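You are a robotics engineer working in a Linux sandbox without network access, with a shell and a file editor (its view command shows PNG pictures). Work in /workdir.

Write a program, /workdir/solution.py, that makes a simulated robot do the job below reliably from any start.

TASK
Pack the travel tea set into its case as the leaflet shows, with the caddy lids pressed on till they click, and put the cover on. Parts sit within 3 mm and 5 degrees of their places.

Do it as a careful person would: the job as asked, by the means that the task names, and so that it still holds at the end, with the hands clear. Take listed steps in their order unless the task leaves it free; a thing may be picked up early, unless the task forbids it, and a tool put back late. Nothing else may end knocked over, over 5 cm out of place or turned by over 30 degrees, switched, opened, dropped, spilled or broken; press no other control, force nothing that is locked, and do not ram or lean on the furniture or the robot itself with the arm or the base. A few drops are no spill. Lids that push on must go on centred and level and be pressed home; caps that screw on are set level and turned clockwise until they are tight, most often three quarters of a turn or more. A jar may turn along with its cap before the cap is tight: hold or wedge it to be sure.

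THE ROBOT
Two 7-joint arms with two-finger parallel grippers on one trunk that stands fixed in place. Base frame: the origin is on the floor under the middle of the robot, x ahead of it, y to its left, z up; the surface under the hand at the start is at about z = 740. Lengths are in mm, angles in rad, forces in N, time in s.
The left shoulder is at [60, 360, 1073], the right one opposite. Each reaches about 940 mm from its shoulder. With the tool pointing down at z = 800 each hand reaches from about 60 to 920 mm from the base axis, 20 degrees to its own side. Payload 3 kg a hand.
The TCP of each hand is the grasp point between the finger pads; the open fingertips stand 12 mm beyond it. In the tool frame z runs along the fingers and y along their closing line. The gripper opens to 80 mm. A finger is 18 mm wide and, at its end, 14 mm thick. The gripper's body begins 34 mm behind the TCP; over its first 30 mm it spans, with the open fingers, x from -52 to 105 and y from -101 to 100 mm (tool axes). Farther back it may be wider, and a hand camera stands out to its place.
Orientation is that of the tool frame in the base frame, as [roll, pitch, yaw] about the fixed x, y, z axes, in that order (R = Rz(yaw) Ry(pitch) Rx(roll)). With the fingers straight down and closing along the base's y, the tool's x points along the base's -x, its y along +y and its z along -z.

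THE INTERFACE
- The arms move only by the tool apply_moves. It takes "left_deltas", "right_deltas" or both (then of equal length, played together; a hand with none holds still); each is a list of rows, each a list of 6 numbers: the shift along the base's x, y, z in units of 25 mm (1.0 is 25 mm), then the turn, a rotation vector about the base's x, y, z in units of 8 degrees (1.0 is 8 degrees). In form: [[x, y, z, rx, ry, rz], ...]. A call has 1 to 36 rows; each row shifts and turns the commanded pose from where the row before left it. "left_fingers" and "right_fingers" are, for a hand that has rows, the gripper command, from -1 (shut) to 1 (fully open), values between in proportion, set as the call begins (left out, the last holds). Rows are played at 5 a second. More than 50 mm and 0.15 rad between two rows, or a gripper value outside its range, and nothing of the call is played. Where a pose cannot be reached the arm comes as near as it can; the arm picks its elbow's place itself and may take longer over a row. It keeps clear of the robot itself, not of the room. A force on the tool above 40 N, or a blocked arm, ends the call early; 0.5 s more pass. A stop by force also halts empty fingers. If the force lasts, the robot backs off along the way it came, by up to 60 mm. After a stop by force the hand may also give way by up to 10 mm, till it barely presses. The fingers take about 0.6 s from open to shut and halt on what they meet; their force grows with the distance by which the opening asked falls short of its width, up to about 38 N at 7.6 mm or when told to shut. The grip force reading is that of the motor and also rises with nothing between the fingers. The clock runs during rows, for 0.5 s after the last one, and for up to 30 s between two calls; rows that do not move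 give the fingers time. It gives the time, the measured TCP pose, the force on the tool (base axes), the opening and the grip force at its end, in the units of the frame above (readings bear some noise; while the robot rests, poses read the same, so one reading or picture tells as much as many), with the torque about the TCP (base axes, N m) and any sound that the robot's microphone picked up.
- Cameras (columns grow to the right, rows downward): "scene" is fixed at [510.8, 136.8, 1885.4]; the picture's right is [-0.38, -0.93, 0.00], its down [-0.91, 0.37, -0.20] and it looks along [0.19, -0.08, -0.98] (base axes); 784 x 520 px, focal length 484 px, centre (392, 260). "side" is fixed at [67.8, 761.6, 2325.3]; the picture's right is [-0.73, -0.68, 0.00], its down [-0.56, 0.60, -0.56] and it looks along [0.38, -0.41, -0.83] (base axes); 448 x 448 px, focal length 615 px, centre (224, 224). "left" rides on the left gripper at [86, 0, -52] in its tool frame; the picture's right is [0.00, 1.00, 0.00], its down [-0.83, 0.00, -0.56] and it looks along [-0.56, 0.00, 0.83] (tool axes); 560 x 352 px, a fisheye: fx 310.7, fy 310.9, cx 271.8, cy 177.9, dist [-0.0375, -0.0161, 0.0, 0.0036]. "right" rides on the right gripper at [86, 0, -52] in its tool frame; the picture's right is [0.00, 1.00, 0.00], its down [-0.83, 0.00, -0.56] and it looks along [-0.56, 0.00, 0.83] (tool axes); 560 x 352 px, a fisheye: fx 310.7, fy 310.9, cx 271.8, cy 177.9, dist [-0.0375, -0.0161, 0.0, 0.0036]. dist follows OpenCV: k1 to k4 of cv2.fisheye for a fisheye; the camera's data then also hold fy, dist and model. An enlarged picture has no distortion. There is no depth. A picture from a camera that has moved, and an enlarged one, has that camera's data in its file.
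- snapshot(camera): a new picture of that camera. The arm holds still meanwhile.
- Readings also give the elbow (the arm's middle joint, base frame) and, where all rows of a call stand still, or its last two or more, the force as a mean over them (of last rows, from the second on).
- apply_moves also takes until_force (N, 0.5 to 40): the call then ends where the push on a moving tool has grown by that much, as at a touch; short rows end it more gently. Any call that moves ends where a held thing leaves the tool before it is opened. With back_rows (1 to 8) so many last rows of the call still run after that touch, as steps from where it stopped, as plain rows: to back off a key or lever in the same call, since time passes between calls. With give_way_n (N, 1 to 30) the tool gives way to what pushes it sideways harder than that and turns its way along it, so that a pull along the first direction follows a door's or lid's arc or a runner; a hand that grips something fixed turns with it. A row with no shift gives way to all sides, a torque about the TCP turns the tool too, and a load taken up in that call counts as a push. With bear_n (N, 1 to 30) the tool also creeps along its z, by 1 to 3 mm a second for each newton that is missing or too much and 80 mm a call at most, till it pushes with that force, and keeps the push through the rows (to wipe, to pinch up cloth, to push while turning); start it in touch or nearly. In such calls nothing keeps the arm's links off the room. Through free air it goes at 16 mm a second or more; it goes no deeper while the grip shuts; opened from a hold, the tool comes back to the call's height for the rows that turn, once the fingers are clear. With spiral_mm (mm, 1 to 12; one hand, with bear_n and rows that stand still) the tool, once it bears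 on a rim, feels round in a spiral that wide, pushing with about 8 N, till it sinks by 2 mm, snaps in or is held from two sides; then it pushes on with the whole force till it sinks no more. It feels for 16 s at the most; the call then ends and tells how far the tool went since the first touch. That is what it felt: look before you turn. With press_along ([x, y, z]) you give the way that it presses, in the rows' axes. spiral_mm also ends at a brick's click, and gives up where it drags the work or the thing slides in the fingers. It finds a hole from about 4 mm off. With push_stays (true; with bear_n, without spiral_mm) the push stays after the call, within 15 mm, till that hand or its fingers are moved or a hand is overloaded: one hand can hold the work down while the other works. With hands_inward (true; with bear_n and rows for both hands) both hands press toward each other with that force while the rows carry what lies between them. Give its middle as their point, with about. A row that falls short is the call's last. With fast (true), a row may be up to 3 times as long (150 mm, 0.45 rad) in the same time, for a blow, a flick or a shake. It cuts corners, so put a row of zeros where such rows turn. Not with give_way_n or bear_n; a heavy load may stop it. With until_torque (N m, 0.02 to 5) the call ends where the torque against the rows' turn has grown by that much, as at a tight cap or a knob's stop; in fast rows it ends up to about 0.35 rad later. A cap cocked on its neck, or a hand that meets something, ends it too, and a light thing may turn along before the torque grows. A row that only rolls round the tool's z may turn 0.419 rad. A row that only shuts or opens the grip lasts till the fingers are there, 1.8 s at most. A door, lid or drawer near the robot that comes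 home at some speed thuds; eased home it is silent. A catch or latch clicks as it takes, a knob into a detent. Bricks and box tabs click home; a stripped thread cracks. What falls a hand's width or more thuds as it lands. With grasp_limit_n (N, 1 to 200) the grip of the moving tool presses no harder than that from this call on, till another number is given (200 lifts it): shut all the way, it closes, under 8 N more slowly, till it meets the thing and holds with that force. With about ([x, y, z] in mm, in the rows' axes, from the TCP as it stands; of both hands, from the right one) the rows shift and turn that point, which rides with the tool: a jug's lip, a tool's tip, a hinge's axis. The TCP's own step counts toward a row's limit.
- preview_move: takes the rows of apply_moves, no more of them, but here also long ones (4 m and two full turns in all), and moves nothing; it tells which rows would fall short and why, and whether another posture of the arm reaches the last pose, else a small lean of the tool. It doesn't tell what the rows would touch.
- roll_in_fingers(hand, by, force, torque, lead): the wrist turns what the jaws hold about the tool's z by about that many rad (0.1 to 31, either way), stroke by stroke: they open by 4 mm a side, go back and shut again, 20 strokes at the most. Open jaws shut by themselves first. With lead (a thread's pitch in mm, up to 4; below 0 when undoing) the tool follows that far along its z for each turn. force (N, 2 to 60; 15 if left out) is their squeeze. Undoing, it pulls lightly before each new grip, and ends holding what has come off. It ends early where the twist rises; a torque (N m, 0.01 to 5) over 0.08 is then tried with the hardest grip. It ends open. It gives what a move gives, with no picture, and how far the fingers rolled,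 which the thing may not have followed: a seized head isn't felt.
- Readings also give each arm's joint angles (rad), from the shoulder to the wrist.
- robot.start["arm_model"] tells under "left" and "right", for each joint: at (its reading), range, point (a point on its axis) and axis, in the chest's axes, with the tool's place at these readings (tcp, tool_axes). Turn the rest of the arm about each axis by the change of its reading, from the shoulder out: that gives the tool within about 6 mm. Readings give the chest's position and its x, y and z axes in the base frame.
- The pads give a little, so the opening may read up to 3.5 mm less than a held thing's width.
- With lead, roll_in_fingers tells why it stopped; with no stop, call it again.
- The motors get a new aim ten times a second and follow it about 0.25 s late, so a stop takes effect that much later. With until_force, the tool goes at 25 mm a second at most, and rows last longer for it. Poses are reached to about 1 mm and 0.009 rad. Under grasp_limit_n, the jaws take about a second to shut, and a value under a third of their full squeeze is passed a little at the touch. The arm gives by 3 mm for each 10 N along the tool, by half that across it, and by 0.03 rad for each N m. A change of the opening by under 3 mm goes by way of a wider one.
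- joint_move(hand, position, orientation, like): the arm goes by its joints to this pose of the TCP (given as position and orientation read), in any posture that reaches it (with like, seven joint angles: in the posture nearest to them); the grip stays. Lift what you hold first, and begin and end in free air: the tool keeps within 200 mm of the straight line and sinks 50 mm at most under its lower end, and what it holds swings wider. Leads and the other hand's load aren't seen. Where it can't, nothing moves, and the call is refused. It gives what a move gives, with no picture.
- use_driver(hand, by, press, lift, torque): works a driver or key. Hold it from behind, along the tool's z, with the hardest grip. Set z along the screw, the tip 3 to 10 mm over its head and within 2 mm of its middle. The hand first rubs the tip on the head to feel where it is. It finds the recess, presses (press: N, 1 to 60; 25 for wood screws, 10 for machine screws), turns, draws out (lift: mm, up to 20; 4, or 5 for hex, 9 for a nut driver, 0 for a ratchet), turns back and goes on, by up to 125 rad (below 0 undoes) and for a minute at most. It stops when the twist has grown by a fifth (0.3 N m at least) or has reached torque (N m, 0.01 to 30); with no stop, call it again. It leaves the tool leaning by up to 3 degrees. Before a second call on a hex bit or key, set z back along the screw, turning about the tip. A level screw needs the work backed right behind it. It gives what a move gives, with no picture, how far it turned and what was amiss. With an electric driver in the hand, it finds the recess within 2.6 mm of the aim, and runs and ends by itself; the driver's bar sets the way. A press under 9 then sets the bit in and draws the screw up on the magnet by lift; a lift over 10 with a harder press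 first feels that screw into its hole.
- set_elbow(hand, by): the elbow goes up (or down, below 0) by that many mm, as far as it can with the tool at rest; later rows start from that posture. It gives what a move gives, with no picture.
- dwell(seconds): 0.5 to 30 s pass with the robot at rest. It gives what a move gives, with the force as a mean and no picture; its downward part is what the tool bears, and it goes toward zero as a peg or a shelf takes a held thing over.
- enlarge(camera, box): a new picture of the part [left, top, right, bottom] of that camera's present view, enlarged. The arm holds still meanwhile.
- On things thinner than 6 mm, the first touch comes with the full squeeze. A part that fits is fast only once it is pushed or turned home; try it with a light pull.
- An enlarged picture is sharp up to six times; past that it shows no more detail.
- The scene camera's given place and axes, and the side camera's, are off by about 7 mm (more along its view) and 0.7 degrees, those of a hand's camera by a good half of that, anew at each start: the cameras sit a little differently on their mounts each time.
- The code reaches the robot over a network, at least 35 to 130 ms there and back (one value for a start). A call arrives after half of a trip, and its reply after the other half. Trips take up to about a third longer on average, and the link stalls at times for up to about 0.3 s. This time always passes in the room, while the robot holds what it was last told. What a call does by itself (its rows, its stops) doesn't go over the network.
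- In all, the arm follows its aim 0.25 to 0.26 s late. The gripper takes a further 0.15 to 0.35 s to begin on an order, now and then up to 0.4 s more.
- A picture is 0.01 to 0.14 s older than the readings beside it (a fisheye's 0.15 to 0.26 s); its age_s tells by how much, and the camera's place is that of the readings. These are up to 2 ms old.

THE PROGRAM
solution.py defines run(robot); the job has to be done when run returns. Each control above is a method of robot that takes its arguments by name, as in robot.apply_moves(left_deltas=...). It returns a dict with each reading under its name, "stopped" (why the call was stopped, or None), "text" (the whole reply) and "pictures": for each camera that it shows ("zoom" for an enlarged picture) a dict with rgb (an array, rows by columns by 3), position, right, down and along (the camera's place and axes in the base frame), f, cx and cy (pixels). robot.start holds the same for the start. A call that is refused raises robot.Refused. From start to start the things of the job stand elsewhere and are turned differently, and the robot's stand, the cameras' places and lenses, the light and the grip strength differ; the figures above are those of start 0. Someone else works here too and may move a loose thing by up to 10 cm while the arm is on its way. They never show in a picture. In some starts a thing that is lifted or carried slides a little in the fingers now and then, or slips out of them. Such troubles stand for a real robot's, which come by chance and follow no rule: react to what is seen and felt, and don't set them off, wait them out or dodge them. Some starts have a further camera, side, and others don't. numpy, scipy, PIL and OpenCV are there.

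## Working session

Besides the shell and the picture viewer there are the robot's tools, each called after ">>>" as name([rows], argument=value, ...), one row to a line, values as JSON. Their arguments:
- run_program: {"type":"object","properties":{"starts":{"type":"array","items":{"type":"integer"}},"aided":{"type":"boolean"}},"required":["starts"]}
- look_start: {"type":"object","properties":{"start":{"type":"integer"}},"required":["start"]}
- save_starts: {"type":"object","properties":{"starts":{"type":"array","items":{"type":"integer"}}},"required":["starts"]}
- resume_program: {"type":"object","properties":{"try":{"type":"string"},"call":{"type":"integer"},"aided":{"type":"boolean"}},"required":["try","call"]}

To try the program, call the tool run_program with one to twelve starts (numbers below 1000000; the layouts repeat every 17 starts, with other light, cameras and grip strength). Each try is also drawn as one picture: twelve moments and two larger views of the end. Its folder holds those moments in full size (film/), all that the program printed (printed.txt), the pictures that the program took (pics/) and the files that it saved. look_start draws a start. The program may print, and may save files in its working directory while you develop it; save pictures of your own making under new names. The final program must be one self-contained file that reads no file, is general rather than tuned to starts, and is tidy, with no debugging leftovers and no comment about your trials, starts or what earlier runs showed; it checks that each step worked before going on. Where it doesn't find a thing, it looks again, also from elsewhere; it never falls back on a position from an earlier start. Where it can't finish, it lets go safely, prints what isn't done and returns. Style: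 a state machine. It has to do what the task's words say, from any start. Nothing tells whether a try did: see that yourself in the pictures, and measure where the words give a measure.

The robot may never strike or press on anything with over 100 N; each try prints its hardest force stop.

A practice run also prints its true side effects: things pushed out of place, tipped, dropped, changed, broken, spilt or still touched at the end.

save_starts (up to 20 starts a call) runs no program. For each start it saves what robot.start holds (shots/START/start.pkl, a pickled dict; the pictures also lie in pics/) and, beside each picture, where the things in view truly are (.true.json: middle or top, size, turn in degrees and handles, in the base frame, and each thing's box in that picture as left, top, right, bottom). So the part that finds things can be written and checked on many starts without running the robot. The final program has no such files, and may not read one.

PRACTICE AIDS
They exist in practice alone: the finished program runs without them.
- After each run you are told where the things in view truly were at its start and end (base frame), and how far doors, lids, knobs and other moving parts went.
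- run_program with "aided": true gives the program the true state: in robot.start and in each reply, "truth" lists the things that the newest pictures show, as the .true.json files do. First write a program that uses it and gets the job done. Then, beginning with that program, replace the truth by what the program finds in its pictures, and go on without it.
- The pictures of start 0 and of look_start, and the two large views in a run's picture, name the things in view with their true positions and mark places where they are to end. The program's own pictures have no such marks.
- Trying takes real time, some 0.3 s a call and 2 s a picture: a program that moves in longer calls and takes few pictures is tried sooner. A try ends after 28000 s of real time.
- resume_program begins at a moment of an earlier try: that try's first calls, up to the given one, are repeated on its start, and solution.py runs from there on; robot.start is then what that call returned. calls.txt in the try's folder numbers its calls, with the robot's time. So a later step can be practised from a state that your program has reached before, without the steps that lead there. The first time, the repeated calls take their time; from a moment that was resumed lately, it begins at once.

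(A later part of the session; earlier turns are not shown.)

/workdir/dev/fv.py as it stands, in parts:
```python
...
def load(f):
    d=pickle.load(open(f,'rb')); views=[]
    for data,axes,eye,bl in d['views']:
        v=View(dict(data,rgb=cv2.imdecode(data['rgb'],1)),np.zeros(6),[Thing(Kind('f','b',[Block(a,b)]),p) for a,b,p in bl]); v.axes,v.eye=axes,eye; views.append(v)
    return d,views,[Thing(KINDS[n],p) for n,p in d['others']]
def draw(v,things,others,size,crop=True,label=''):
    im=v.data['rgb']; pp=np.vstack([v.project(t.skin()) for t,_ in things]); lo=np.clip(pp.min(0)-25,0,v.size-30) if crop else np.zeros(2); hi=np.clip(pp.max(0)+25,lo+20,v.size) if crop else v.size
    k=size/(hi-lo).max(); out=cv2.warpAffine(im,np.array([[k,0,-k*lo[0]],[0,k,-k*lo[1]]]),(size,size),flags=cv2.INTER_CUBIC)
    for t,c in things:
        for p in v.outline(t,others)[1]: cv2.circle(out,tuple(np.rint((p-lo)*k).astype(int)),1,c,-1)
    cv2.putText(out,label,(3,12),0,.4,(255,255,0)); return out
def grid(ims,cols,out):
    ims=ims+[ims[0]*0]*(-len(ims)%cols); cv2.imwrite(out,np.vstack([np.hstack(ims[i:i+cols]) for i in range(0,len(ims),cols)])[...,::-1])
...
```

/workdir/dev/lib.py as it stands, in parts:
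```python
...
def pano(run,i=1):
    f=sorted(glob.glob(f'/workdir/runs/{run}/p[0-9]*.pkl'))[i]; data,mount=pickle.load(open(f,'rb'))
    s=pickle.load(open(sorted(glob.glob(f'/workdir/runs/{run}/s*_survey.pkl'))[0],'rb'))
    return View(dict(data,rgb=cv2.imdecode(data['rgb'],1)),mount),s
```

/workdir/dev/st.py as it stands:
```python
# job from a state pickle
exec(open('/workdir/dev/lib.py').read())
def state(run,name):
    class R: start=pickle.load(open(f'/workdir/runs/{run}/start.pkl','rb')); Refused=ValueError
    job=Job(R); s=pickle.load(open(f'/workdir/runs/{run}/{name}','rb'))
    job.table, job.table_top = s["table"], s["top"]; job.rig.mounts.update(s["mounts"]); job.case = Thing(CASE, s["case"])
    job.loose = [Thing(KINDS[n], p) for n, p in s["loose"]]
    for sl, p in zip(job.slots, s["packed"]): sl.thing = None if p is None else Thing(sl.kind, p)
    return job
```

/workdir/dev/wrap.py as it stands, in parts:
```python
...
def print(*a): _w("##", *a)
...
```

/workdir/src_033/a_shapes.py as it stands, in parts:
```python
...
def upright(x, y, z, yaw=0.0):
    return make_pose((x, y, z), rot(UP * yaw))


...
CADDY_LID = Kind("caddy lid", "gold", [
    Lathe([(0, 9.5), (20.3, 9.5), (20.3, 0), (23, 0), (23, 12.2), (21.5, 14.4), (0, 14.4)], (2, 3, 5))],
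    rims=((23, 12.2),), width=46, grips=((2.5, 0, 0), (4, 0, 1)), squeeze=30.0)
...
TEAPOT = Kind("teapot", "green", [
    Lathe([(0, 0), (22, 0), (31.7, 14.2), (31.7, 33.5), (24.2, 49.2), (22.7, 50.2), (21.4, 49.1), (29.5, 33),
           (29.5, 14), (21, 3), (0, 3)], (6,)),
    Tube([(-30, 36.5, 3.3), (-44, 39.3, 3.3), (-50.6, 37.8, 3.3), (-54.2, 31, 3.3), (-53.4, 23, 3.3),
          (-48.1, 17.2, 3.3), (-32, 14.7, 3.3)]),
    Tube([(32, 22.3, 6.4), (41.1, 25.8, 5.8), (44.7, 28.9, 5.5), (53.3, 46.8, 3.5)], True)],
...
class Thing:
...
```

>>> run_program(starts=[183,184,185,186,187,188])

```text
start 183: the program ran to its end; ended at 557 s after 258 calls; force stops 0; side effects: none; picture: runs/035_start183/film.png
truly, at the start (base frame, mm): tea case middle [723.0, -63.0, 758.0], turned -82.0 degrees; small teapot middle [911.0, -251.0, 765.0], turned -83.0 degrees; tall infuser middle [936.0, -429.0, 761.0], turned -123.0 degrees; small teapot lid middle [827.0, -266.0, 753.0], turned -99.0 degrees; tea pitcher middle [802.0, -359.0, 769.0], turned -74.0 degrees; shallow strainer middle [809.0, -470.0, 753.0], turned -90.0 degrees; tasting cup middle [682.0, 165.0, 756.0], turned -64.0 degrees; tasting cup middle [661.0, 249.0, 756.0], turned -101.0 degrees; tasting cup middle [694.0, 370.0, 756.0], turned -73.0 degrees; tasting cup middle [763.0, 166.0, 756.0], turned -89.0 degrees; tasting cup middle [758.0, 248.0, 756.0], turned -95.0 degrees; tasting cup middle [785.0, 359.0, 756.0], turned -96.0 degrees; red tea caddy middle [744.0, -258.0, 769.0], turned -96.0 degrees; blue tea caddy middle [725.0, -352.0, 769.0], turned -98.0 degrees; tea scoop middle [709.0, -472.0, 749.0], turned 20.0 degrees; case cover middle [925.0, 250.0,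 799.0], turned -90.0 degrees
truly, at the end (base frame, mm): tea case middle [723.0, -63.0, 758.0], turned -82.0 degrees; small teapot middle [762.0, 10.0, 783.0], turned -81.0 degrees; tall infuser middle [763.0, 10.0, 795.0], turned -35.0 degrees; small teapot lid middle [764.0, 9.0, 824.0], turned -121.0 degrees; tea pitcher middle [776.0, -89.0, 787.0], turned -81.0 degrees; shallow strainer middle [777.0, -90.0, 811.0], turned -57.0 degrees; tasting cup middle [682.0, 165.0, 756.0], turned -64.0 degrees; tasting cup middle [661.0, 249.0, 756.0], turned -101.0 degrees; tasting cup middle [694.0, 370.0, 756.0], turned -73.0 degrees; tasting cup middle [763.0, 166.0, 756.0], turned -89.0 degrees; tasting cup middle [758.0, 248.0, 756.0], turned -95.0 degrees; tasting cup middle [785.0, 359.0, 756.0], turned -96.0 degrees; red tea caddy middle [744.0, -258.0, 769.0], turned -96.0 degrees; blue tea caddy middle [725.0, -352.0, 769.0], turned -98.0 degrees; tea scoop middle [709.0, -472.0, 749.0], turned 20.0 degrees; case cover middle [925.0, 250.0, 799.0], turned -90.0 degrees

start 184: the program ran to its end; ended at 862 s after 405 calls; force stops 0; side effects: none; picture: runs/035_start184/film.png
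truly, at the start (base frame, mm): tea case middle [727.0, -53.0, 758.0], turned -87.0 degrees; small teapot middle [944.0, -284.0, 765.0], turned -100.0 degrees; tall infuser middle [903.0, -480.0, 761.0], turned -113.0 degrees; small teapot lid middle [852.0, -243.0, 753.0], turned -78.0 degrees; tea pitcher middle [819.0, -337.0, 769.0], turned -90.0 degrees; shallow strainer middle [805.0, -435.0, 753.0], turned -97.0 degrees; tasting cup middle [668.0, 159.0, 756.0], turned -60.0 degrees; tasting cup middle [658.0, 248.0, 756.0], turned -63.0 degrees; tasting cup middle [661.0, 356.0, 756.0], turned -69.0 degrees; tasting cup middle [750.0, 170.0, 756.0], turned -82.0 degrees; tasting cup middle [773.0, 247.0, 756.0], turned -92.0 degrees; tasting cup middle [764.0, 347.0, 756.0], turned -107.0 degrees; red tea caddy middle [752.0, -240.0, 769.0], turned -79.0 degrees; blue tea caddy middle [750.0, -350.0, 769.0], turned -87.0 degrees; tea scoop middle [701.0, -488.0, 749.0], turned -23.0 degrees; case cover middle [925.0, 250.0, 799.0], turned -90.0 degrees
truly, at the end (base frame, mm): tea case middle [734.0, -55.0, 758.0], turned -89.0 degrees; small teapot middle [785.0, 11.0, 783.0], turned -89.0 degrees; tall infuser middle [1009.0, -507.0, 761.0], turned -97.0 degrees; small teapot lid middle [852.0, -243.0, 753.0], turned -78.0 degrees; tea pitcher middle [785.0, -88.0, 787.0], turned -89.0 degrees; shallow strainer middle [785.0, -89.0, 811.0], turned -68.0 degrees; tasting cup middle [668.0, 159.0, 756.0], turned -60.0 degrees; tasting cup middle [658.0, 248.0, 756.0], turned -63.0 degrees; tasting cup middle [661.0, 356.0, 756.0], turned -69.0 degrees; tasting cup middle [750.0, 170.0, 756.0], turned -82.0 degrees; tasting cup middle [773.0, 247.0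, 756.0], turned -92.0 degrees; tasting cup middle [764.0, 347.0, 756.0], turned -107.0 degrees; red tea caddy middle [752.0, -240.0, 769.0], turned -79.0 degrees; blue tea caddy middle [750.0, -350.0, 769.0], turned -87.0 degrees; tea scoop middle [701.0, -488.0, 749.0], turned -23.0 degrees; case cover middle [925.0, 250.0, 799.0], turned -90.0 degrees

start 185: the program ran to its end; ended at 1158 s after 387 calls; force stops 0; side effects: none; picture: runs/035_start185/film.png
truly, at the start (base frame, mm): tea case middle [787.0, -63.0, 758.0], turned -93.0 degrees; small teapot middle [935.0, -316.0, 765.0], turned -72.0 degrees; tall infuser middle [902.0, -451.0, 761.0], turned -57.0 degrees; small teapot lid middle [830.0, -270.0, 753.0], turned -92.0 degrees; tea pitcher middle [826.0, -363.0, 769.0], turned -93.0 degrees; shallow strainer middle [820.0, -469.0, 753.0], turned -79.0 degrees; tasting cup middle [631.0, 36.0, 756.0], turned -87.0 degrees; tasting cup middle [645.0, 201.0, 756.0], turned -118.0 degrees; tasting cup middle [670.0, 294.0, 756.0], turned -99.0 degrees; tasting cup middle [740.0, 143.0, 756.0], turned -73.0 degrees; tasting cup middle [753.0, 234.0, 756.0], turned -70.0 degrees; tasting cup middle [745.0, 318.0, 756.0], turned -82.0 degrees; red tea caddy middle [729.0, -273.0, 769.0], turned -98.0 degrees; blue tea caddy middle [739.0, -355.0, 769.0], turned -99.0 degrees; tea scoop middle [687.0, -433.0, 749.0], turned 15.0 degrees; case cover middle [913.0, 241.0, 799.0], turned -89.0 degrees
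truly, at the end (base frame, mm): tea case middle [787.0, -63.0, 758.0], turned -93.0 degrees; small teapot middle [841.0, -42.0, 807.0], turned -87.0 degrees; tall infuser middle [902.0, -451.0, 761.0], turned -57.0 degrees; small teapot lid middle [830.0, -270.0, 753.0], turned -92.0 degrees; tea pitcher middle [837.0, -101.0, 787.0], turned -93.0 degrees; shallow strainer middle [820.0, -469.0, 753.0], turned -79.0 degrees; tasting cup middle [631.0, 36.0, 756.0], turned -87.0 degrees; tasting cup middle [645.0, 201.0, 756.0], turned -118.0 degrees; tasting cup middle [670.0, 294.0, 756.0], turned -99.0 degrees; tasting cup middle [740.0, 143.0, 756.0], turned -73.0 degrees; tasting cup middle [753.0, 234.0, 756.0], turned -70.0 degrees; tasting cup middle [745.0, 318.0, 756.0], turned -82.0 degrees; red tea caddy middle [729.0, -273.0, 769.0], turned -98.0 degrees; blue tea caddy middle [739.0, -355.0, 769.0], turned -99.0 degrees; tea scoop middle [687.0, -433.0, 749.0], turned 15.0 degrees; case cover middle [913.0, 241.0, 799.0], turned -89.0 degrees

start 186: the program ran to its end; ended at 784 s after 364 calls; force stops 0; side effects: tset cup1 broken; picture: runs/035_start186/film.png
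truly, at the start (base frame, mm): tea case middle [784.0, -54.0, 758.0], turned -94.0 degrees; small teapot middle [930.0, -287.0, 765.0], turned -66.0 degrees; tall infuser middle [917.0, -418.0, 761.0], turned -52.0 degrees; small teapot lid middle [813.0, -246.0, 753.0], turned -93.0 degrees; tea pitcher middle [812.0, -335.0, 769.0], turned -93.0 degrees; shallow strainer middle [830.0, -481.0, 753.0], turned -80.0 degrees; tasting cup middle [630.0, 118.0, 756.0], turned -88.0 degrees; tasting cup middle [674.0, 244.0, 756.0], turned -111.0 degrees; tasting cup middle [680.0, 331.0, 756.0], turned -89.0 degrees; tasting cup middle [703.0, 149.0, 756.0], turned -88.0 degrees; tasting cup middle [777.0, 172.0, 756.0], turned -95.0 degrees; tasting cup middle [762.0, 334.0, 756.0], turned -97.0 degrees; red tea caddy middle [732.0, -264.0, 769.0], turned -106.0 degrees; blue tea caddy middle [714.0, -338.0, 769.0], turned -90.0 degrees; tea scoop middle [686.0, -456.0, 749.0], turned -12.0 degrees; case cover middle [919.0, 260.0, 799.0], turned -90.0 degrees
truly, at the end (base frame, mm): tea case middle [784.0, -54.0, 758.0], turned -94.0 degrees; small teapot middle [930.0, -287.0, 765.0], turned -66.0 degrees; tall infuser middle [917.0, -418.0, 761.0], turned -52.0 degrees; small teapot lid middle [813.0, -246.0, 753.0], turned -93.0 degrees; tea pitcher middle [812.0, -335.0, 769.0], turned -93.0 degrees; shallow strainer middle [830.0, -481.0, 753.0], turned -80.0 degrees; tasting cup middle [732.0, -18.0, 774.0], turned -95.0 degrees; tasting cup middle [8295.0, 13014.0, -59994.0], turned 15.0 degrees; tasting cup middle [727.0, -84.0, 774.0], turned -117.0 degrees; tasting cup middle [736.0, 48.0, 774.0], turned -97.0 degrees; tasting cup middle [727.0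, -84.0, 783.0], turned -138.0 degrees; tasting cup middle [731.0, -18.0, 783.0], turned -176.0 degrees; red tea caddy middle [732.0, -264.0, 769.0], turned -106.0 degrees; blue tea caddy middle [714.0, -338.0, 769.0], turned -90.0 degrees; tea scoop middle [686.0, -456.0, 749.0], turned -12.0 degrees; case cover middle [919.0, 260.0, 799.0], turned -90.0 degrees

start 187: the program ran to its end; ended at 970 s after 477 calls; force stops 0; side effects: none; picture: runs/035_start187/film.png
truly, at the start (base frame, mm): tea case middle [787.0, -55.0, 758.0], turned -91.0 degrees; small teapot middle [946.0, -303.0, 765.0], turned -47.0 degrees; tall infuser middle [937.0, -440.0, 761.0], turned -89.0 degrees; small teapot lid middle [812.0, -280.0, 753.0], turned -81.0 degrees; tea pitcher middle [818.0, -369.0, 769.0], turned -96.0 degrees; shallow strainer middle [794.0, -505.0, 753.0], turned -85.0 degrees; tasting cup middle [675.0, 156.0, 756.0], turned -106.0 degrees; tasting cup middle [667.0, 232.0, 756.0], turned -91.0 degrees; tasting cup middle [637.0, 335.0, 756.0], turned -119.0 degrees; tasting cup middle [771.0, 141.0, 756.0], turned -77.0 degrees; tasting cup middle [748.0, 249.0, 756.0], turned -73.0 degrees; tasting cup middle [757.0, 343.0, 756.0], turned -92.0 degrees; red tea caddy middle [637.0, -174.0, 769.0], turned -100.0 degrees; blue tea caddy middle [736.0, -296.0, 769.0], turned -114.0 degrees; tea scoop middle [682.0, -457.0, 749.0], turned 1.0 degrees; case cover middle [925.0, 250.0, 799.0], turned -90.0 degrees
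truly, at the end (base frame, mm): tea case middle [787.0, -55.0, 758.0], turned -91.0 degrees; small teapot middle [946.0, -303.0, 765.0], turned -47.0 degrees; tall infuser middle [937.0, -440.0, 761.0], turned -89.0 degrees; small teapot lid middle [812.0, -280.0, 753.0], turned -81.0 degrees; tea pitcher middle [818.0, -369.0, 769.0], turned -96.0 degrees; shallow strainer middle [794.0, -505.0, 753.0], turned -85.0 degrees; tasting cup middle [734.0, 44.0, 774.0], turned -153.0 degrees; tasting cup middle [730.0, -88.0, 774.0], turned -114.0 degrees; tasting cup middle [731.0, -22.0, 783.0], turned -85.0 degrees; tasting cup middle [731.0, -88.0, 783.0], turned -124.0 degrees; tasting cup middle [731.0, -22.0, 774.0], turned -101.0 degrees; tasting cup middle [734.0, 44.0, 783.0], turned 170.0 degrees; red tea caddy middle [637.0, -174.0, 769.0], turned -100.0 degrees; blue tea caddy middle [736.0, -296.0, 769.0], turned -114.0 degrees; tea scoop middle [682.0, -457.0, 749.0], turned 1.0 degrees; case cover middle [925.0, 250.0, 799.0], turned -90.0 degrees

start 188: the program ran to its end; ended at 1075 s after 495 calls; force stops 0; side effects: none; picture: runs/035_start188/film.png
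truly, at the start (base frame, mm): tea case middle [741.0, -70.0, 758.0], turned -90.0 degrees; small teapot middle [919.0, -213.0, 765.0], turned -64.0 degrees; tall infuser middle [903.0, -364.0, 761.0], turned -86.0 degrees; small teapot lid middle [825.0, -264.0, 753.0], turned -88.0 degrees; tea pitcher middle [821.0, -372.0, 769.0], turned -81.0 degrees; shallow strainer middle [884.0, -478.0, 753.0], turned -62.0 degrees; tasting cup middle [635.0, 171.0, 756.0], turned -90.0 degrees; tasting cup middle [663.0, 257.0, 756.0], turned -77.0 degrees; tasting cup middle [643.0, 348.0, 756.0], turned -111.0 degrees; tasting cup middle [753.0, 157.0, 756.0], turned -102.0 degrees; tasting cup middle [759.0, 231.0, 756.0], turned -95.0 degrees; tasting cup middle [761.0, 363.0, 756.0], turned -102.0 degrees; red tea caddy middle [743.0, -265.0, 769.0], turned -102.0 degrees; blue tea caddy middle [719.0, -330.0, 769.0], turned -86.0 degrees; tea scoop middle [732.0, -446.0, 749.0], turned 14.0 degrees; case cover middle [918.0, 298.0, 799.0], turned -92.0 degrees
truly, at the end (base frame, mm): tea case middle [741.0, -70.0, 758.0], turned -90.0 degrees; small teapot middle [792.0, -3.0, 783.0], turned -90.0 degrees; tall infuser middle [792.0, -3.0, 795.0], turned -57.0 degrees; small teapot lid middle [792.0, -4.0, 824.0], turned -102.0 degrees; tea pitcher middle [791.0, -104.0, 787.0], turned -66.0 degrees; shallow strainer middle [792.0, -104.0, 811.0], turned -117.0 degrees; tasting cup middle [635.0, 171.0, 756.0], turned -90.0 degrees; tasting cup middle [663.0, 257.0, 756.0], turned -77.0 degrees; tasting cup middle [643.0, 348.0, 756.0], turned -111.0 degrees; tasting cup middle [753.0, 157.0, 756.0], turned -102.0 degrees; tasting cup middle [759.0, 231.0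, 756.0], turned -95.0 degrees; tasting cup middle [761.0, 363.0, 756.0], turned -102.0 degrees; red tea caddy middle [659.0, 117.0, 769.0], turned -30.0 degrees; blue tea caddy middle [719.0, -330.0, 769.0], turned -86.0 degrees; tea scoop middle [732.0, -446.0, 749.0], turned 14.0 degrees; case cover middle [918.0, 298.0, 799.0], turned -92.0 degrees
```

```bash
cd /workdir && for s in 184 185 186 188; do echo == $s; grep -h "DROPPED\|FOUND\|^## \|  plan" runs/035_start$s/log.txt | sed 's/ grasp\[.*//; s/site\[[^]]*\]//; s/  */ /g' | cut -c1-130 | awk '!s[$0]++' | head -48; done
```

```text
== 184
 plan right pitcher at[ 819.8 -336.1 740.2] to[779. -84.4 758.2] lean0>0 cost0.3 LIFT
 DROPPED pitcher 13 19
## carry: dropped on purpose
 FOUND e074_pitcher -> [778.1 -84.5 787. ] lean0 m0.81 cpu15
 plan right pitcher at[778.1 -84.4 758. ] to[779. -84.4 758.2] lean0>0 cost0.2 LIFT
## pitcher [-0.6 0.4 0. ] 0.0 -0.4 m0.75 
 plan right teapot at[ 944.8 -283.8 740.2] to[ 910. -285. 740.2] lean0>0 cost11.6 HOOK
 plan right teapot at[ 909.9 -283.7 740.2] to[773.8 14.8 758.2] lean0>0 cost2.3 LIFT
 DROPPED teapot 17 24
## recover: the right arm stopped in row 4 (right hand): the held thing left the tool; the commanded pose is now the measured one
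 FOUND e134_teapot -> [783.2 13.5 784. ] lean1 m0.61 cpu24
 plan left teapot at[783.5 13.1 758.9] to[781.8 13.6 758.2] lean1>0 cost0.5 LIFT
## teapot [0.7 1.6 0. ] 0.0 0.3 m0.81 
 plan right strainer at[ 806.2 -434.9 740.2] to[784.6 -88.3 798.2] lean0>0 cost1.2 LIFT
 DROPPED strainer 14 23
 FOUND e181_strainer -> [ 793.3 -184.4 789.4] lean1 m0.81 cpu11
 plan right strainer at[ 793.4 -184.4 776.1] to[784.7 -88.3 798.2] lean1>0 cost1.1 LIFT
 DROPPED strainer 6 11
 FOUND e210_strainer -> None cpu10
 FOUND e219_strainer -> None cpu10
 FOUND e225_strainer -> None cpu9
 FOUND e231_strainer -> [785.5 -88.8 811.4] lean0 m0.83 cpu12
 plan right strainer at[785.6 -88.8 798.1] to[784.7 -88.3 798.2] lean0>0 cost1.2 LIFT
## strainer [0.7 0.1 0. ] 0.0 -0.0 m0.82 
 plan right infuser at[ 904.7 -479.2 740.2] to[783.5 10.5 773.7] lean0>0 cost3.1 LIFT
 DROPPED infuser 3 30
 FOUND e277_infuser -> [1010.3 -505.8 761.8] lean174 m0.48 cpu9
## choose: no way to take the infuser
 FOUND e295_infuser -> [1009.9 -505.9 761.8] lean175 m0.48 cpu9
 FOUND e313_infuser -> [1009.4 -506.7 761.7] lean180 m0.45 cpu8
 FOUND e331_infuser -> [1009.9 -505.9 762.1] lean175 m0.47 cpu7
 FOUND e349_infuser -> [1010.1 -505.9 761.8] lean175 m0.50 cpu8
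 FOUND e367_infuser -> [1009.2 -506.8 761.8] lean179 m0.47 cpu7
 FOUND e385_infuser -> [1010. -505.9 761.8] lean175 m0.48 cpu7
 FOUND e403_infuser -> [1010.1 -506. 761.9] lean175 m0.49 cpu7
## Not done: scoop, lower cup 1, lower cup 2, lower cup 3, upper cup 1, upper cup 2, upper cup 3, blue caddy, red caddy, lid of th
== 185
 plan right pitcher at[ 826.5 -363.4 740.3] to[ 836. -100.3 758.3] lean0>0 cost0.8 LIFT
 DROPPED pitcher 8 17
## carry: dropped on purpose
 FOUND e068_cup -> None cpu7
 FOUND e077_cup -> None cpu7
 plan right pitcher at[631. 36.6 740.3] to[ 836. -100.3 758.3] lean0>0 cost1.0 LIFT
## approach: the pitcher is not where it was
 FOUND e110_pitcher -> None cpu13
 FOUND e119_pitcher -> [ 822.8 -158.2 803. ] lean51 m0.77 cpu18
 FOUND e128_cup -> None cpu7
 plan right pitcher at[ 837.2 -175.5 784.7] to[ 833.7 -360.8 741.5] lean51>3 cost2.2 LIFT
 FOUND e166_pitcher -> [ 835.9 -362.2 769. ] lean0 m0.80 cpu11
 plan right pitcher at[ 835.9 -362.2 740.3] to[ 836. -100.2 758.3] lean0>0 cost1.2 LIFT
## pitcher [1. 1.5 0. ] 0.0 -0.7 m0.85 
 plan right teapot at[ 935.8 -316.8 740.3] to[ 885. -310. 740.3] lean0>0 cost9.2 LIFT
 DROPPED teapot 6 10
## held f015_carry_teapot m0.72 [ 0.2 -0.2 -19.1] [ 0.2 -0.4 1.3]
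## seat: the right arm stopped in row 2 (right hand): the held thing left the tool; the commanded pose is now the measured one
 FOUND e213_teapot -> [ 878.3 -312.1 765.5] lean0 m0.87 cpu18
 plan right teapot at[ 878.3 -312.1 740.3] to[842. -0.4 758.3] lean0>0 cost3.9 LIFT
 DROPPED teapot 12 23
 FOUND e238_teapot -> [841.1 -42.2 807.3] lean46 m0.78 cpu24
 FOUND e244_caddy_lid -> None cpu9
 FOUND e250_caddy_lid -> [848.9 -32.7 819.9] lean48 m0.87 cpu11
## choose: no way to take the teapot
 FOUND e265_teapot -> [841.2 -42.1 807.4] lean47 m0.76 cpu24
 FOUND e271_caddy_lid -> None cpu8
 FOUND e277_caddy_lid -> [848.9 -32.7 820.1] lean48 m0.78 cpu11
 FOUND e292_teapot -> [841.2 -42.1 807.3] lean46 m0.76 cpu20
 FOUND e298_caddy_lid -> None cpu8
 FOUND e304_caddy_lid -> [848.9 -32.7 819.9] lean48 m0.79 cpu9
 FOUND e319_caddy_lid -> [ 634.5 -180.4 747.4] lean2 m0.71 cpu6
 FOUND e325_teapot -> [841.2 -42.3 807.3] lean46 m0.76 cpu21
 FOUND e340_teapot -> [841.1 -42.1 807.2] lean46 m0.68 cpu20
 FOUND e346_caddy_lid -> None cpu8
 FOUND e352_caddy_lid -> [848.8 -32.7 820.1] lean47 m0.78 cpu8
 FOUND e367_teapot -> [841.2 -42.2 807.2] lean46 m0.79 cpu20
 FOUND e373_caddy_lid -> None cpu8
 FOUND e379_caddy_lid -> None cpu9
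 FOUND e385_caddy_lid -> [ 731.4 -163.6 771.4] lean8 m0.49 cpu7
## Not done: scoop, lower cup 1, lower cup 2, lower cup 3, upper cup 1, upper cup 2, upper cup 3, blue caddy, red caddy, lid of th
== 186
 plan left cup at[703.2 148.3 740.4] to[735.5 47. 758.4] lean0>0 cost0.2 LIFT
 DROPPED cup 6 11
## carry: dropped on purpose
 FOUND e068_cup -> [735.4 45.9 774.9] lean0 m0.62 cpu7
 plan left cup at[735.5 45.9 758.9] to[735.5 46.9 758.4] lean0>0 cost0.1 LIFT
## lower cup 1 [0.6 0.8 0. ] 0.0 97.6 m0.62 
 plan right cup at[630.1 117.5 740.4] to[730.5 -18.4 758.4] lean0>0 cost0.1 LIFT
 DROPPED cup 11 15
 FOUND e109_cup -> [730.5 -19.3 774.6] lean1 m0.71 cpu7
 plan right cup at[730.8 -19.1 758.6] to[730.8 -18.9 758.4] lean1>0 cost0.1 LIFT
## lower cup 2 [-0.4 0.6 -0. ] 0.0 97.5 m0.62 
 plan left cup at[674.8 243.6 740.4] to[725.8 -84.6 758.4] lean0>0 cost0.6 LIFT
 DROPPED cup 12 22
 FOUND e149_cup -> None cpu8
 plan left cup at[680.3 331.1 740.4] to[725.7 -84.5 758.4] lean0>0 cost0.6 LIFT
## lower cup 3 [ 0.3 0.1 -0. ] 0.0 67.4 m0.71 
 plan left cup at[762.6 334.3 740.4] to[735.2 47.7 767.4] lean0>0 cost1.4 LIFT
 DROPPED cup 14 19
 FOUND e213_cup -> [735.7 49.6 783.7] lean1 m0.69 cpu7
 FOUND e219_cup -> [735.9 50.9 782.4] lean2 m0.76 cpu7
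 plan right cup at[735.8 49.5 767.7] to[735.5 46.9 767.4] lean1>0 cost9.2 LIFT
 DROPPED cup 5 9
 FOUND e247_cup -> [735.9 48.3 783.4] lean0 m0.60 cpu7
 FOUND e253_cup -> [736.1 48. 783.4] lean1 m0.85 cpu7
 plan left cup at[735.9 48.4 767.4] to[735.5 46.9 767.4] lean0>0 cost7.5 LIFT
## upper cup 1 [0.2 0.4 0. ] 0.0 -14.8 m0.99 
 plan left cup at[736.2 47.8 767.4] to[730.5 -18.1 767.4] lean1>0 cost4.9 LIFT
 DROPPED cup 6 10
 FOUND e296_cup -> [731.9 -19. 783.6] lean1 m0.68 cpu7
 plan right cup at[732.1 -18.8 767.6] to[730.8 -18.9 767.4] lean1>0 cost1.1 LIFT
## upper cup 2 [-0. 0.4 0. ] 0.0 97.5 m0.68 
 plan left cup at[777.7 171.7 740.4] to[725.7 -84.6 767.4] lean0>0 cost1.7 LIFT
 DROPPED cup 12 19
 FOUND e343_cup -> [727.6 -85.3 783.3] lean1 m0.63 cpu6
 plan right cup at[727.8 -85.1 767.3] to[726.2 -84.7 767.4] lean1>0 cost1.1 LIFT
## upper cup 3 [-0.5 1.7 0. ] 0.0 97.5 m0.61 
## Not done: scoop, blue caddy, red caddy, lid of the blue caddy, lid of the red caddy, pitcher, teapot, strainer, infuser, teapot
== 188
 plan right pitcher at[ 820.8 -372. 740.3] to[ 790.8 -103.5 758.3] lean0>0 cost0.4 LIFT
 DROPPED pitcher 4 19
## carry: dropped on purpose
 FOUND e072_pitcher -> [ 819.9 -329.8 769.5] lean0 m0.81 cpu11
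 plan right pitcher at[ 819.9 -329.8 740.3] to[ 790.8 -103.5 758.3] lean0>0 cost0.4 LIFT
 DROPPED pitcher 4 16
 FOUND e100_pitcher -> [ 776.4 -334.1 767.4] lean90 m0.82 cpu10
 plan right pitcher at[ 790.6 -308.8 767.2] to[ 790.6 -343.8 767.2] lean90>90 cost-6.1 PUSH
 FOUND e127_pitcher -> [ 775.4 -357.3 766.4] lean90 m0.85 cpu10
 plan right pitcher at[ 784. -329.6 766.3] to[ 785. -348.7 749.7] lean90>23 cost6.4 LIFT
 FOUND e157_pitcher -> [ 787.8 -340.9 769.1] lean0 m0.81 cpu11
 plan right pitcher at[ 787.8 -340.9 740.3] to[ 790.8 -103.5 758.3] lean0>0 cost1.2 LIFT
 DROPPED pitcher 7 18
 FOUND e185_red_caddy -> [ 718.1 -268.1 769.6] lean0 m0.77 cpu7
 FOUND e191_cup -> None cpu6
 FOUND e200_teapot_lid -> None cpu6
 FOUND e209_pitcher -> [ 782.6 -260.8 774.3] lean13 m0.75 cpu13
 FOUND e215_teapot_lid -> [ 830. -266.2 753.3] lean1 m0.72 cpu6
 FOUND e224_cup -> None cpu8
 plan right red caddy at[ 718.1 -268.1 740.3] to[660. 115. 740.3] lean0>0 cost0.8 LIFT
 plan right pitcher at[ 789. -261.6 746. ] to[ 754. -261.6 746. ] lean13>13 cost-24.9 PUSH
 FOUND e267_pitcher -> [ 751.9 -261.5 769.4] lean0 m0.81 cpu14
 plan right pitcher at[ 751.9 -261.5 740.3] to[ 790.8 -103.5 758.3] lean0>0 cost0.3 LIFT
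## pitcher [-0.1 0.9 0. ] 0.0 -0.1 m0.78 
 plan right teapot at[ 918.4 -213.7 740.3] to[790.9 -3.7 758.3] lean0>0 cost5.6 LIFT
 DROPPED teapot 7 21
 FOUND e311_teapot -> [ 876.6 -147.7 765.2] lean0 m0.78 cpu23
 plan right teapot at[ 876.6 -147.7 740.3] to[ 885. -235. 740.3] lean0>0 cost7.6 HOOK
 plan right teapot at[ 887.3 -234.4 740.3] to[790.8 -3.5 758.3] lean0>0 cost1.5 LIFT
## teapot [-0.1 0.2 0. ] 0.0 0.2 m0.81 
 plan right strainer at[ 883.8 -477.6 740.3] to[ 791.4 -104.1 798.3] lean0>0 cost2.3 LIFT
 DROPPED strainer 17 24
## held f033_carry_strainer m0.30 [2.7 2.8 0. ] [-0. 0. -0.]
## carry: the strainer is not in the fingers as it was
## held f034_carry_strainer m0.31 [ 4.2 4.2 -0.4] [ 0. -0. -0.]
 FOUND e369_strainer -> [ 874.8 -467.5 760.3] lean54 m0.64 cpu8
 plan right strainer at[ 877.7 -477.9 752.5] to[ 884.8 -460. 740.6] lean54>1 cost4.0 LIFT
 plan right strainer at[ 885.7 -460. 740.6] to[ 791.1 -103.5 798.3] lean1>0 cost2.3 LIFT
## strainer [0.5 0.9 0. ] 0.0 112.5 m0.87 
 plan right infuser at[ 902.5 -363.4 740.3] to[791.1 -3.7 773.8] lean0>0 cost2.4 LIFT
 DROPPED infuser 5 25
 FOUND e427_infuser -> [ 892.5 -324.3 761. ] lean1 m0.60 cpu8
 plan right infuser at[ 892.5 -324.3 740.3] to[790.7 -3.5 773.8] lean0>0 cost2.2 LIFT
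## infuser [-0.9 0.9 0. ] 0.0 -7.4 m0.86 
 plan right teapot lid at[ 829.8 -266. 740.3] to[791.3 -3.4 811.3] lean0>0 cost0.7 LIFT
 DROPPED teapot lid 7 20
 FOUND e476_teapot_lid -> [ 815.5 -161.3 788.7] lean0 m0.85 cpu6
 plan right teapot lid at[ 815.5 -161.3 775.9] to[791.1 -3. 811.3] lean0>0 cost1.0 LIFT
```

```bash
cd /workdir && grep -A1 "^SURVEY" runs/035_start185/log.txt | grep -o "caddy lid[^;]*\|^SURVEY\|teapot \[[^;]*\|pitcher \[[^;]*" | tr '\n' ' ' | sed 's/SURVEY/\n/g' | cut -c1-250; ls runs/035_start185 | grep "^[ps][0-9]" | tr '\n' ' '; cat > tmp/q5.py <<'EOF'
exec(open('/workdir/dev/st.py').read())
ims=[]
d,views,others=load('/workdir/runs/035_start185/e238_teapot.pkl'); t=Thing(TEAPOT,d['pose']); print(t.pose)
for v in views[1:]: ims.append(draw(v,[(t,(255,0,0))],others,420))
for i in (1,4):
    v,s=pano('035_start185',i); ims.append(draw(v,[(Thing(CADDY_LID,upright(634,y,740)),(255,0,0)) for y in (-380,80)],[],420))
grid(ims,3,'/workdir/tmp/m.png')
EOF
python tmp/q5.py
```

```text
 
 
 
 
 
 
 
 
 
 
 
p035.pkl p041.pkl p061.pkl p103.pkl p159.pkl p206.pkl p231.pkl p258.pkl p285.pkl p312.pkl p333.pkl p360.pkl s035_survey.pkl s052_recover.pkl s053_survey.pkl s094_recover.pkl s095_survey.pkl s151_survey.pkl s182_verify.pkl s193_recover.pkl s197_recover.pkl s198_survey.pkl s222_recover.pkl s223_survey.pkl s250_recover.pkl s250_survey.pkl s277_recover.pkl s277_survey.pkl s304_recover.pkl s304_survey.pkl s325_recover.pkl s325_survey.pkl s352_recover.pkl s352_survey.pkl [[  0.04   0.88   0.47 829.46]
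 [ -0.79  -0.26   0.56 -56.13]
 [  0.61  -0.39   0.69 790.02]
 [  0.     0.     0.     1.  ]]
```

View /workdir/tmp/m.png

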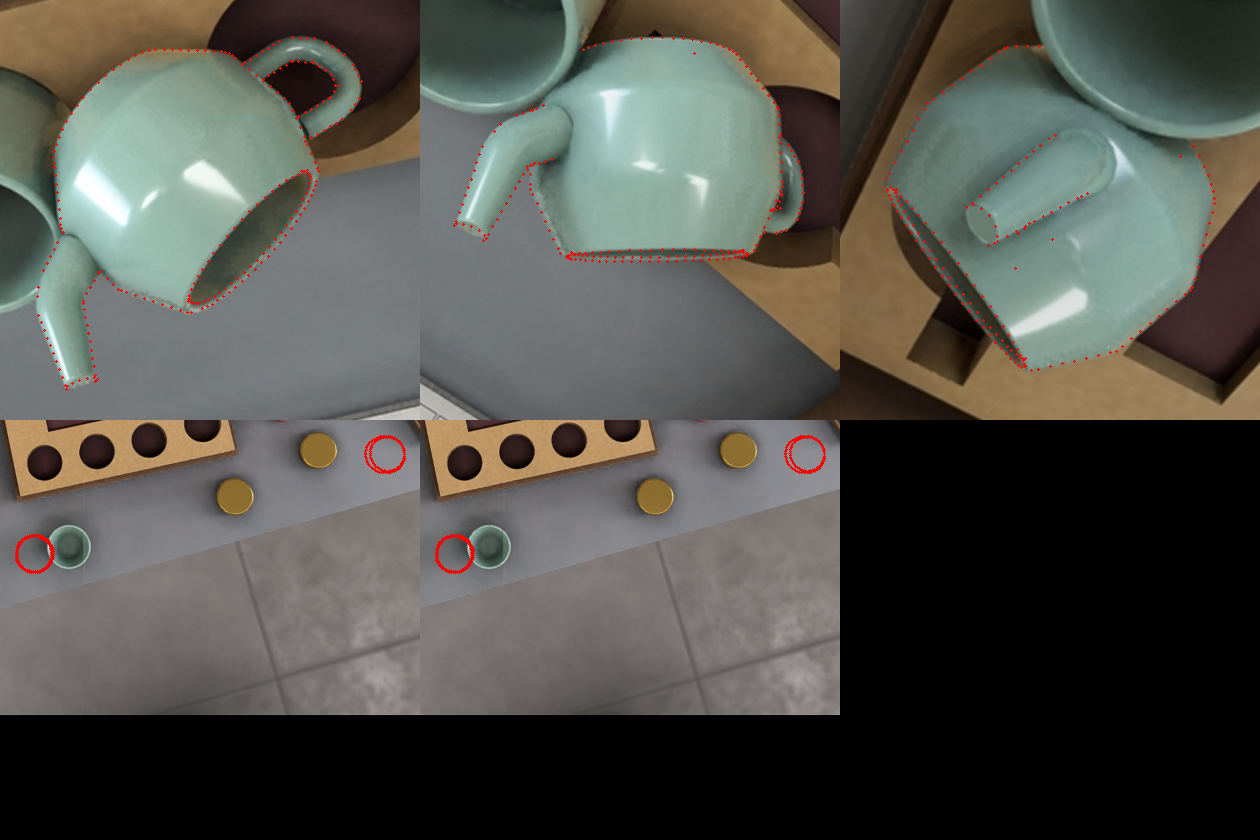

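```bash
cd /workdir && cat mk.sh && rm -rf src_035 && cp -r src src_035 && ./mk.sh && wc -l solution.py src/*.py && ls
```

```text
#!/bin/bash
cd /workdir; cat src/*.py ${1:+dev/$1.py} ${2:+dev/$2.py} > solution.py; python -m py_compile solution.py && wc -l solution.py
2316 solution.py
  2316 solution.py
   471 src/a_shapes.py
   308 src/b_vision.py
   243 src/c_search.py
   260 src/d_robot.py
   261 src/e_plan.py
   773 src/f_job.py
  4632 total
__pycache__
dev
mk.sh
pics
runs
shots
solution.py
src
src_018
src_021
src_024
src_025
src_028
src_029
src_031
src_033
src_035
start0
tmp
```

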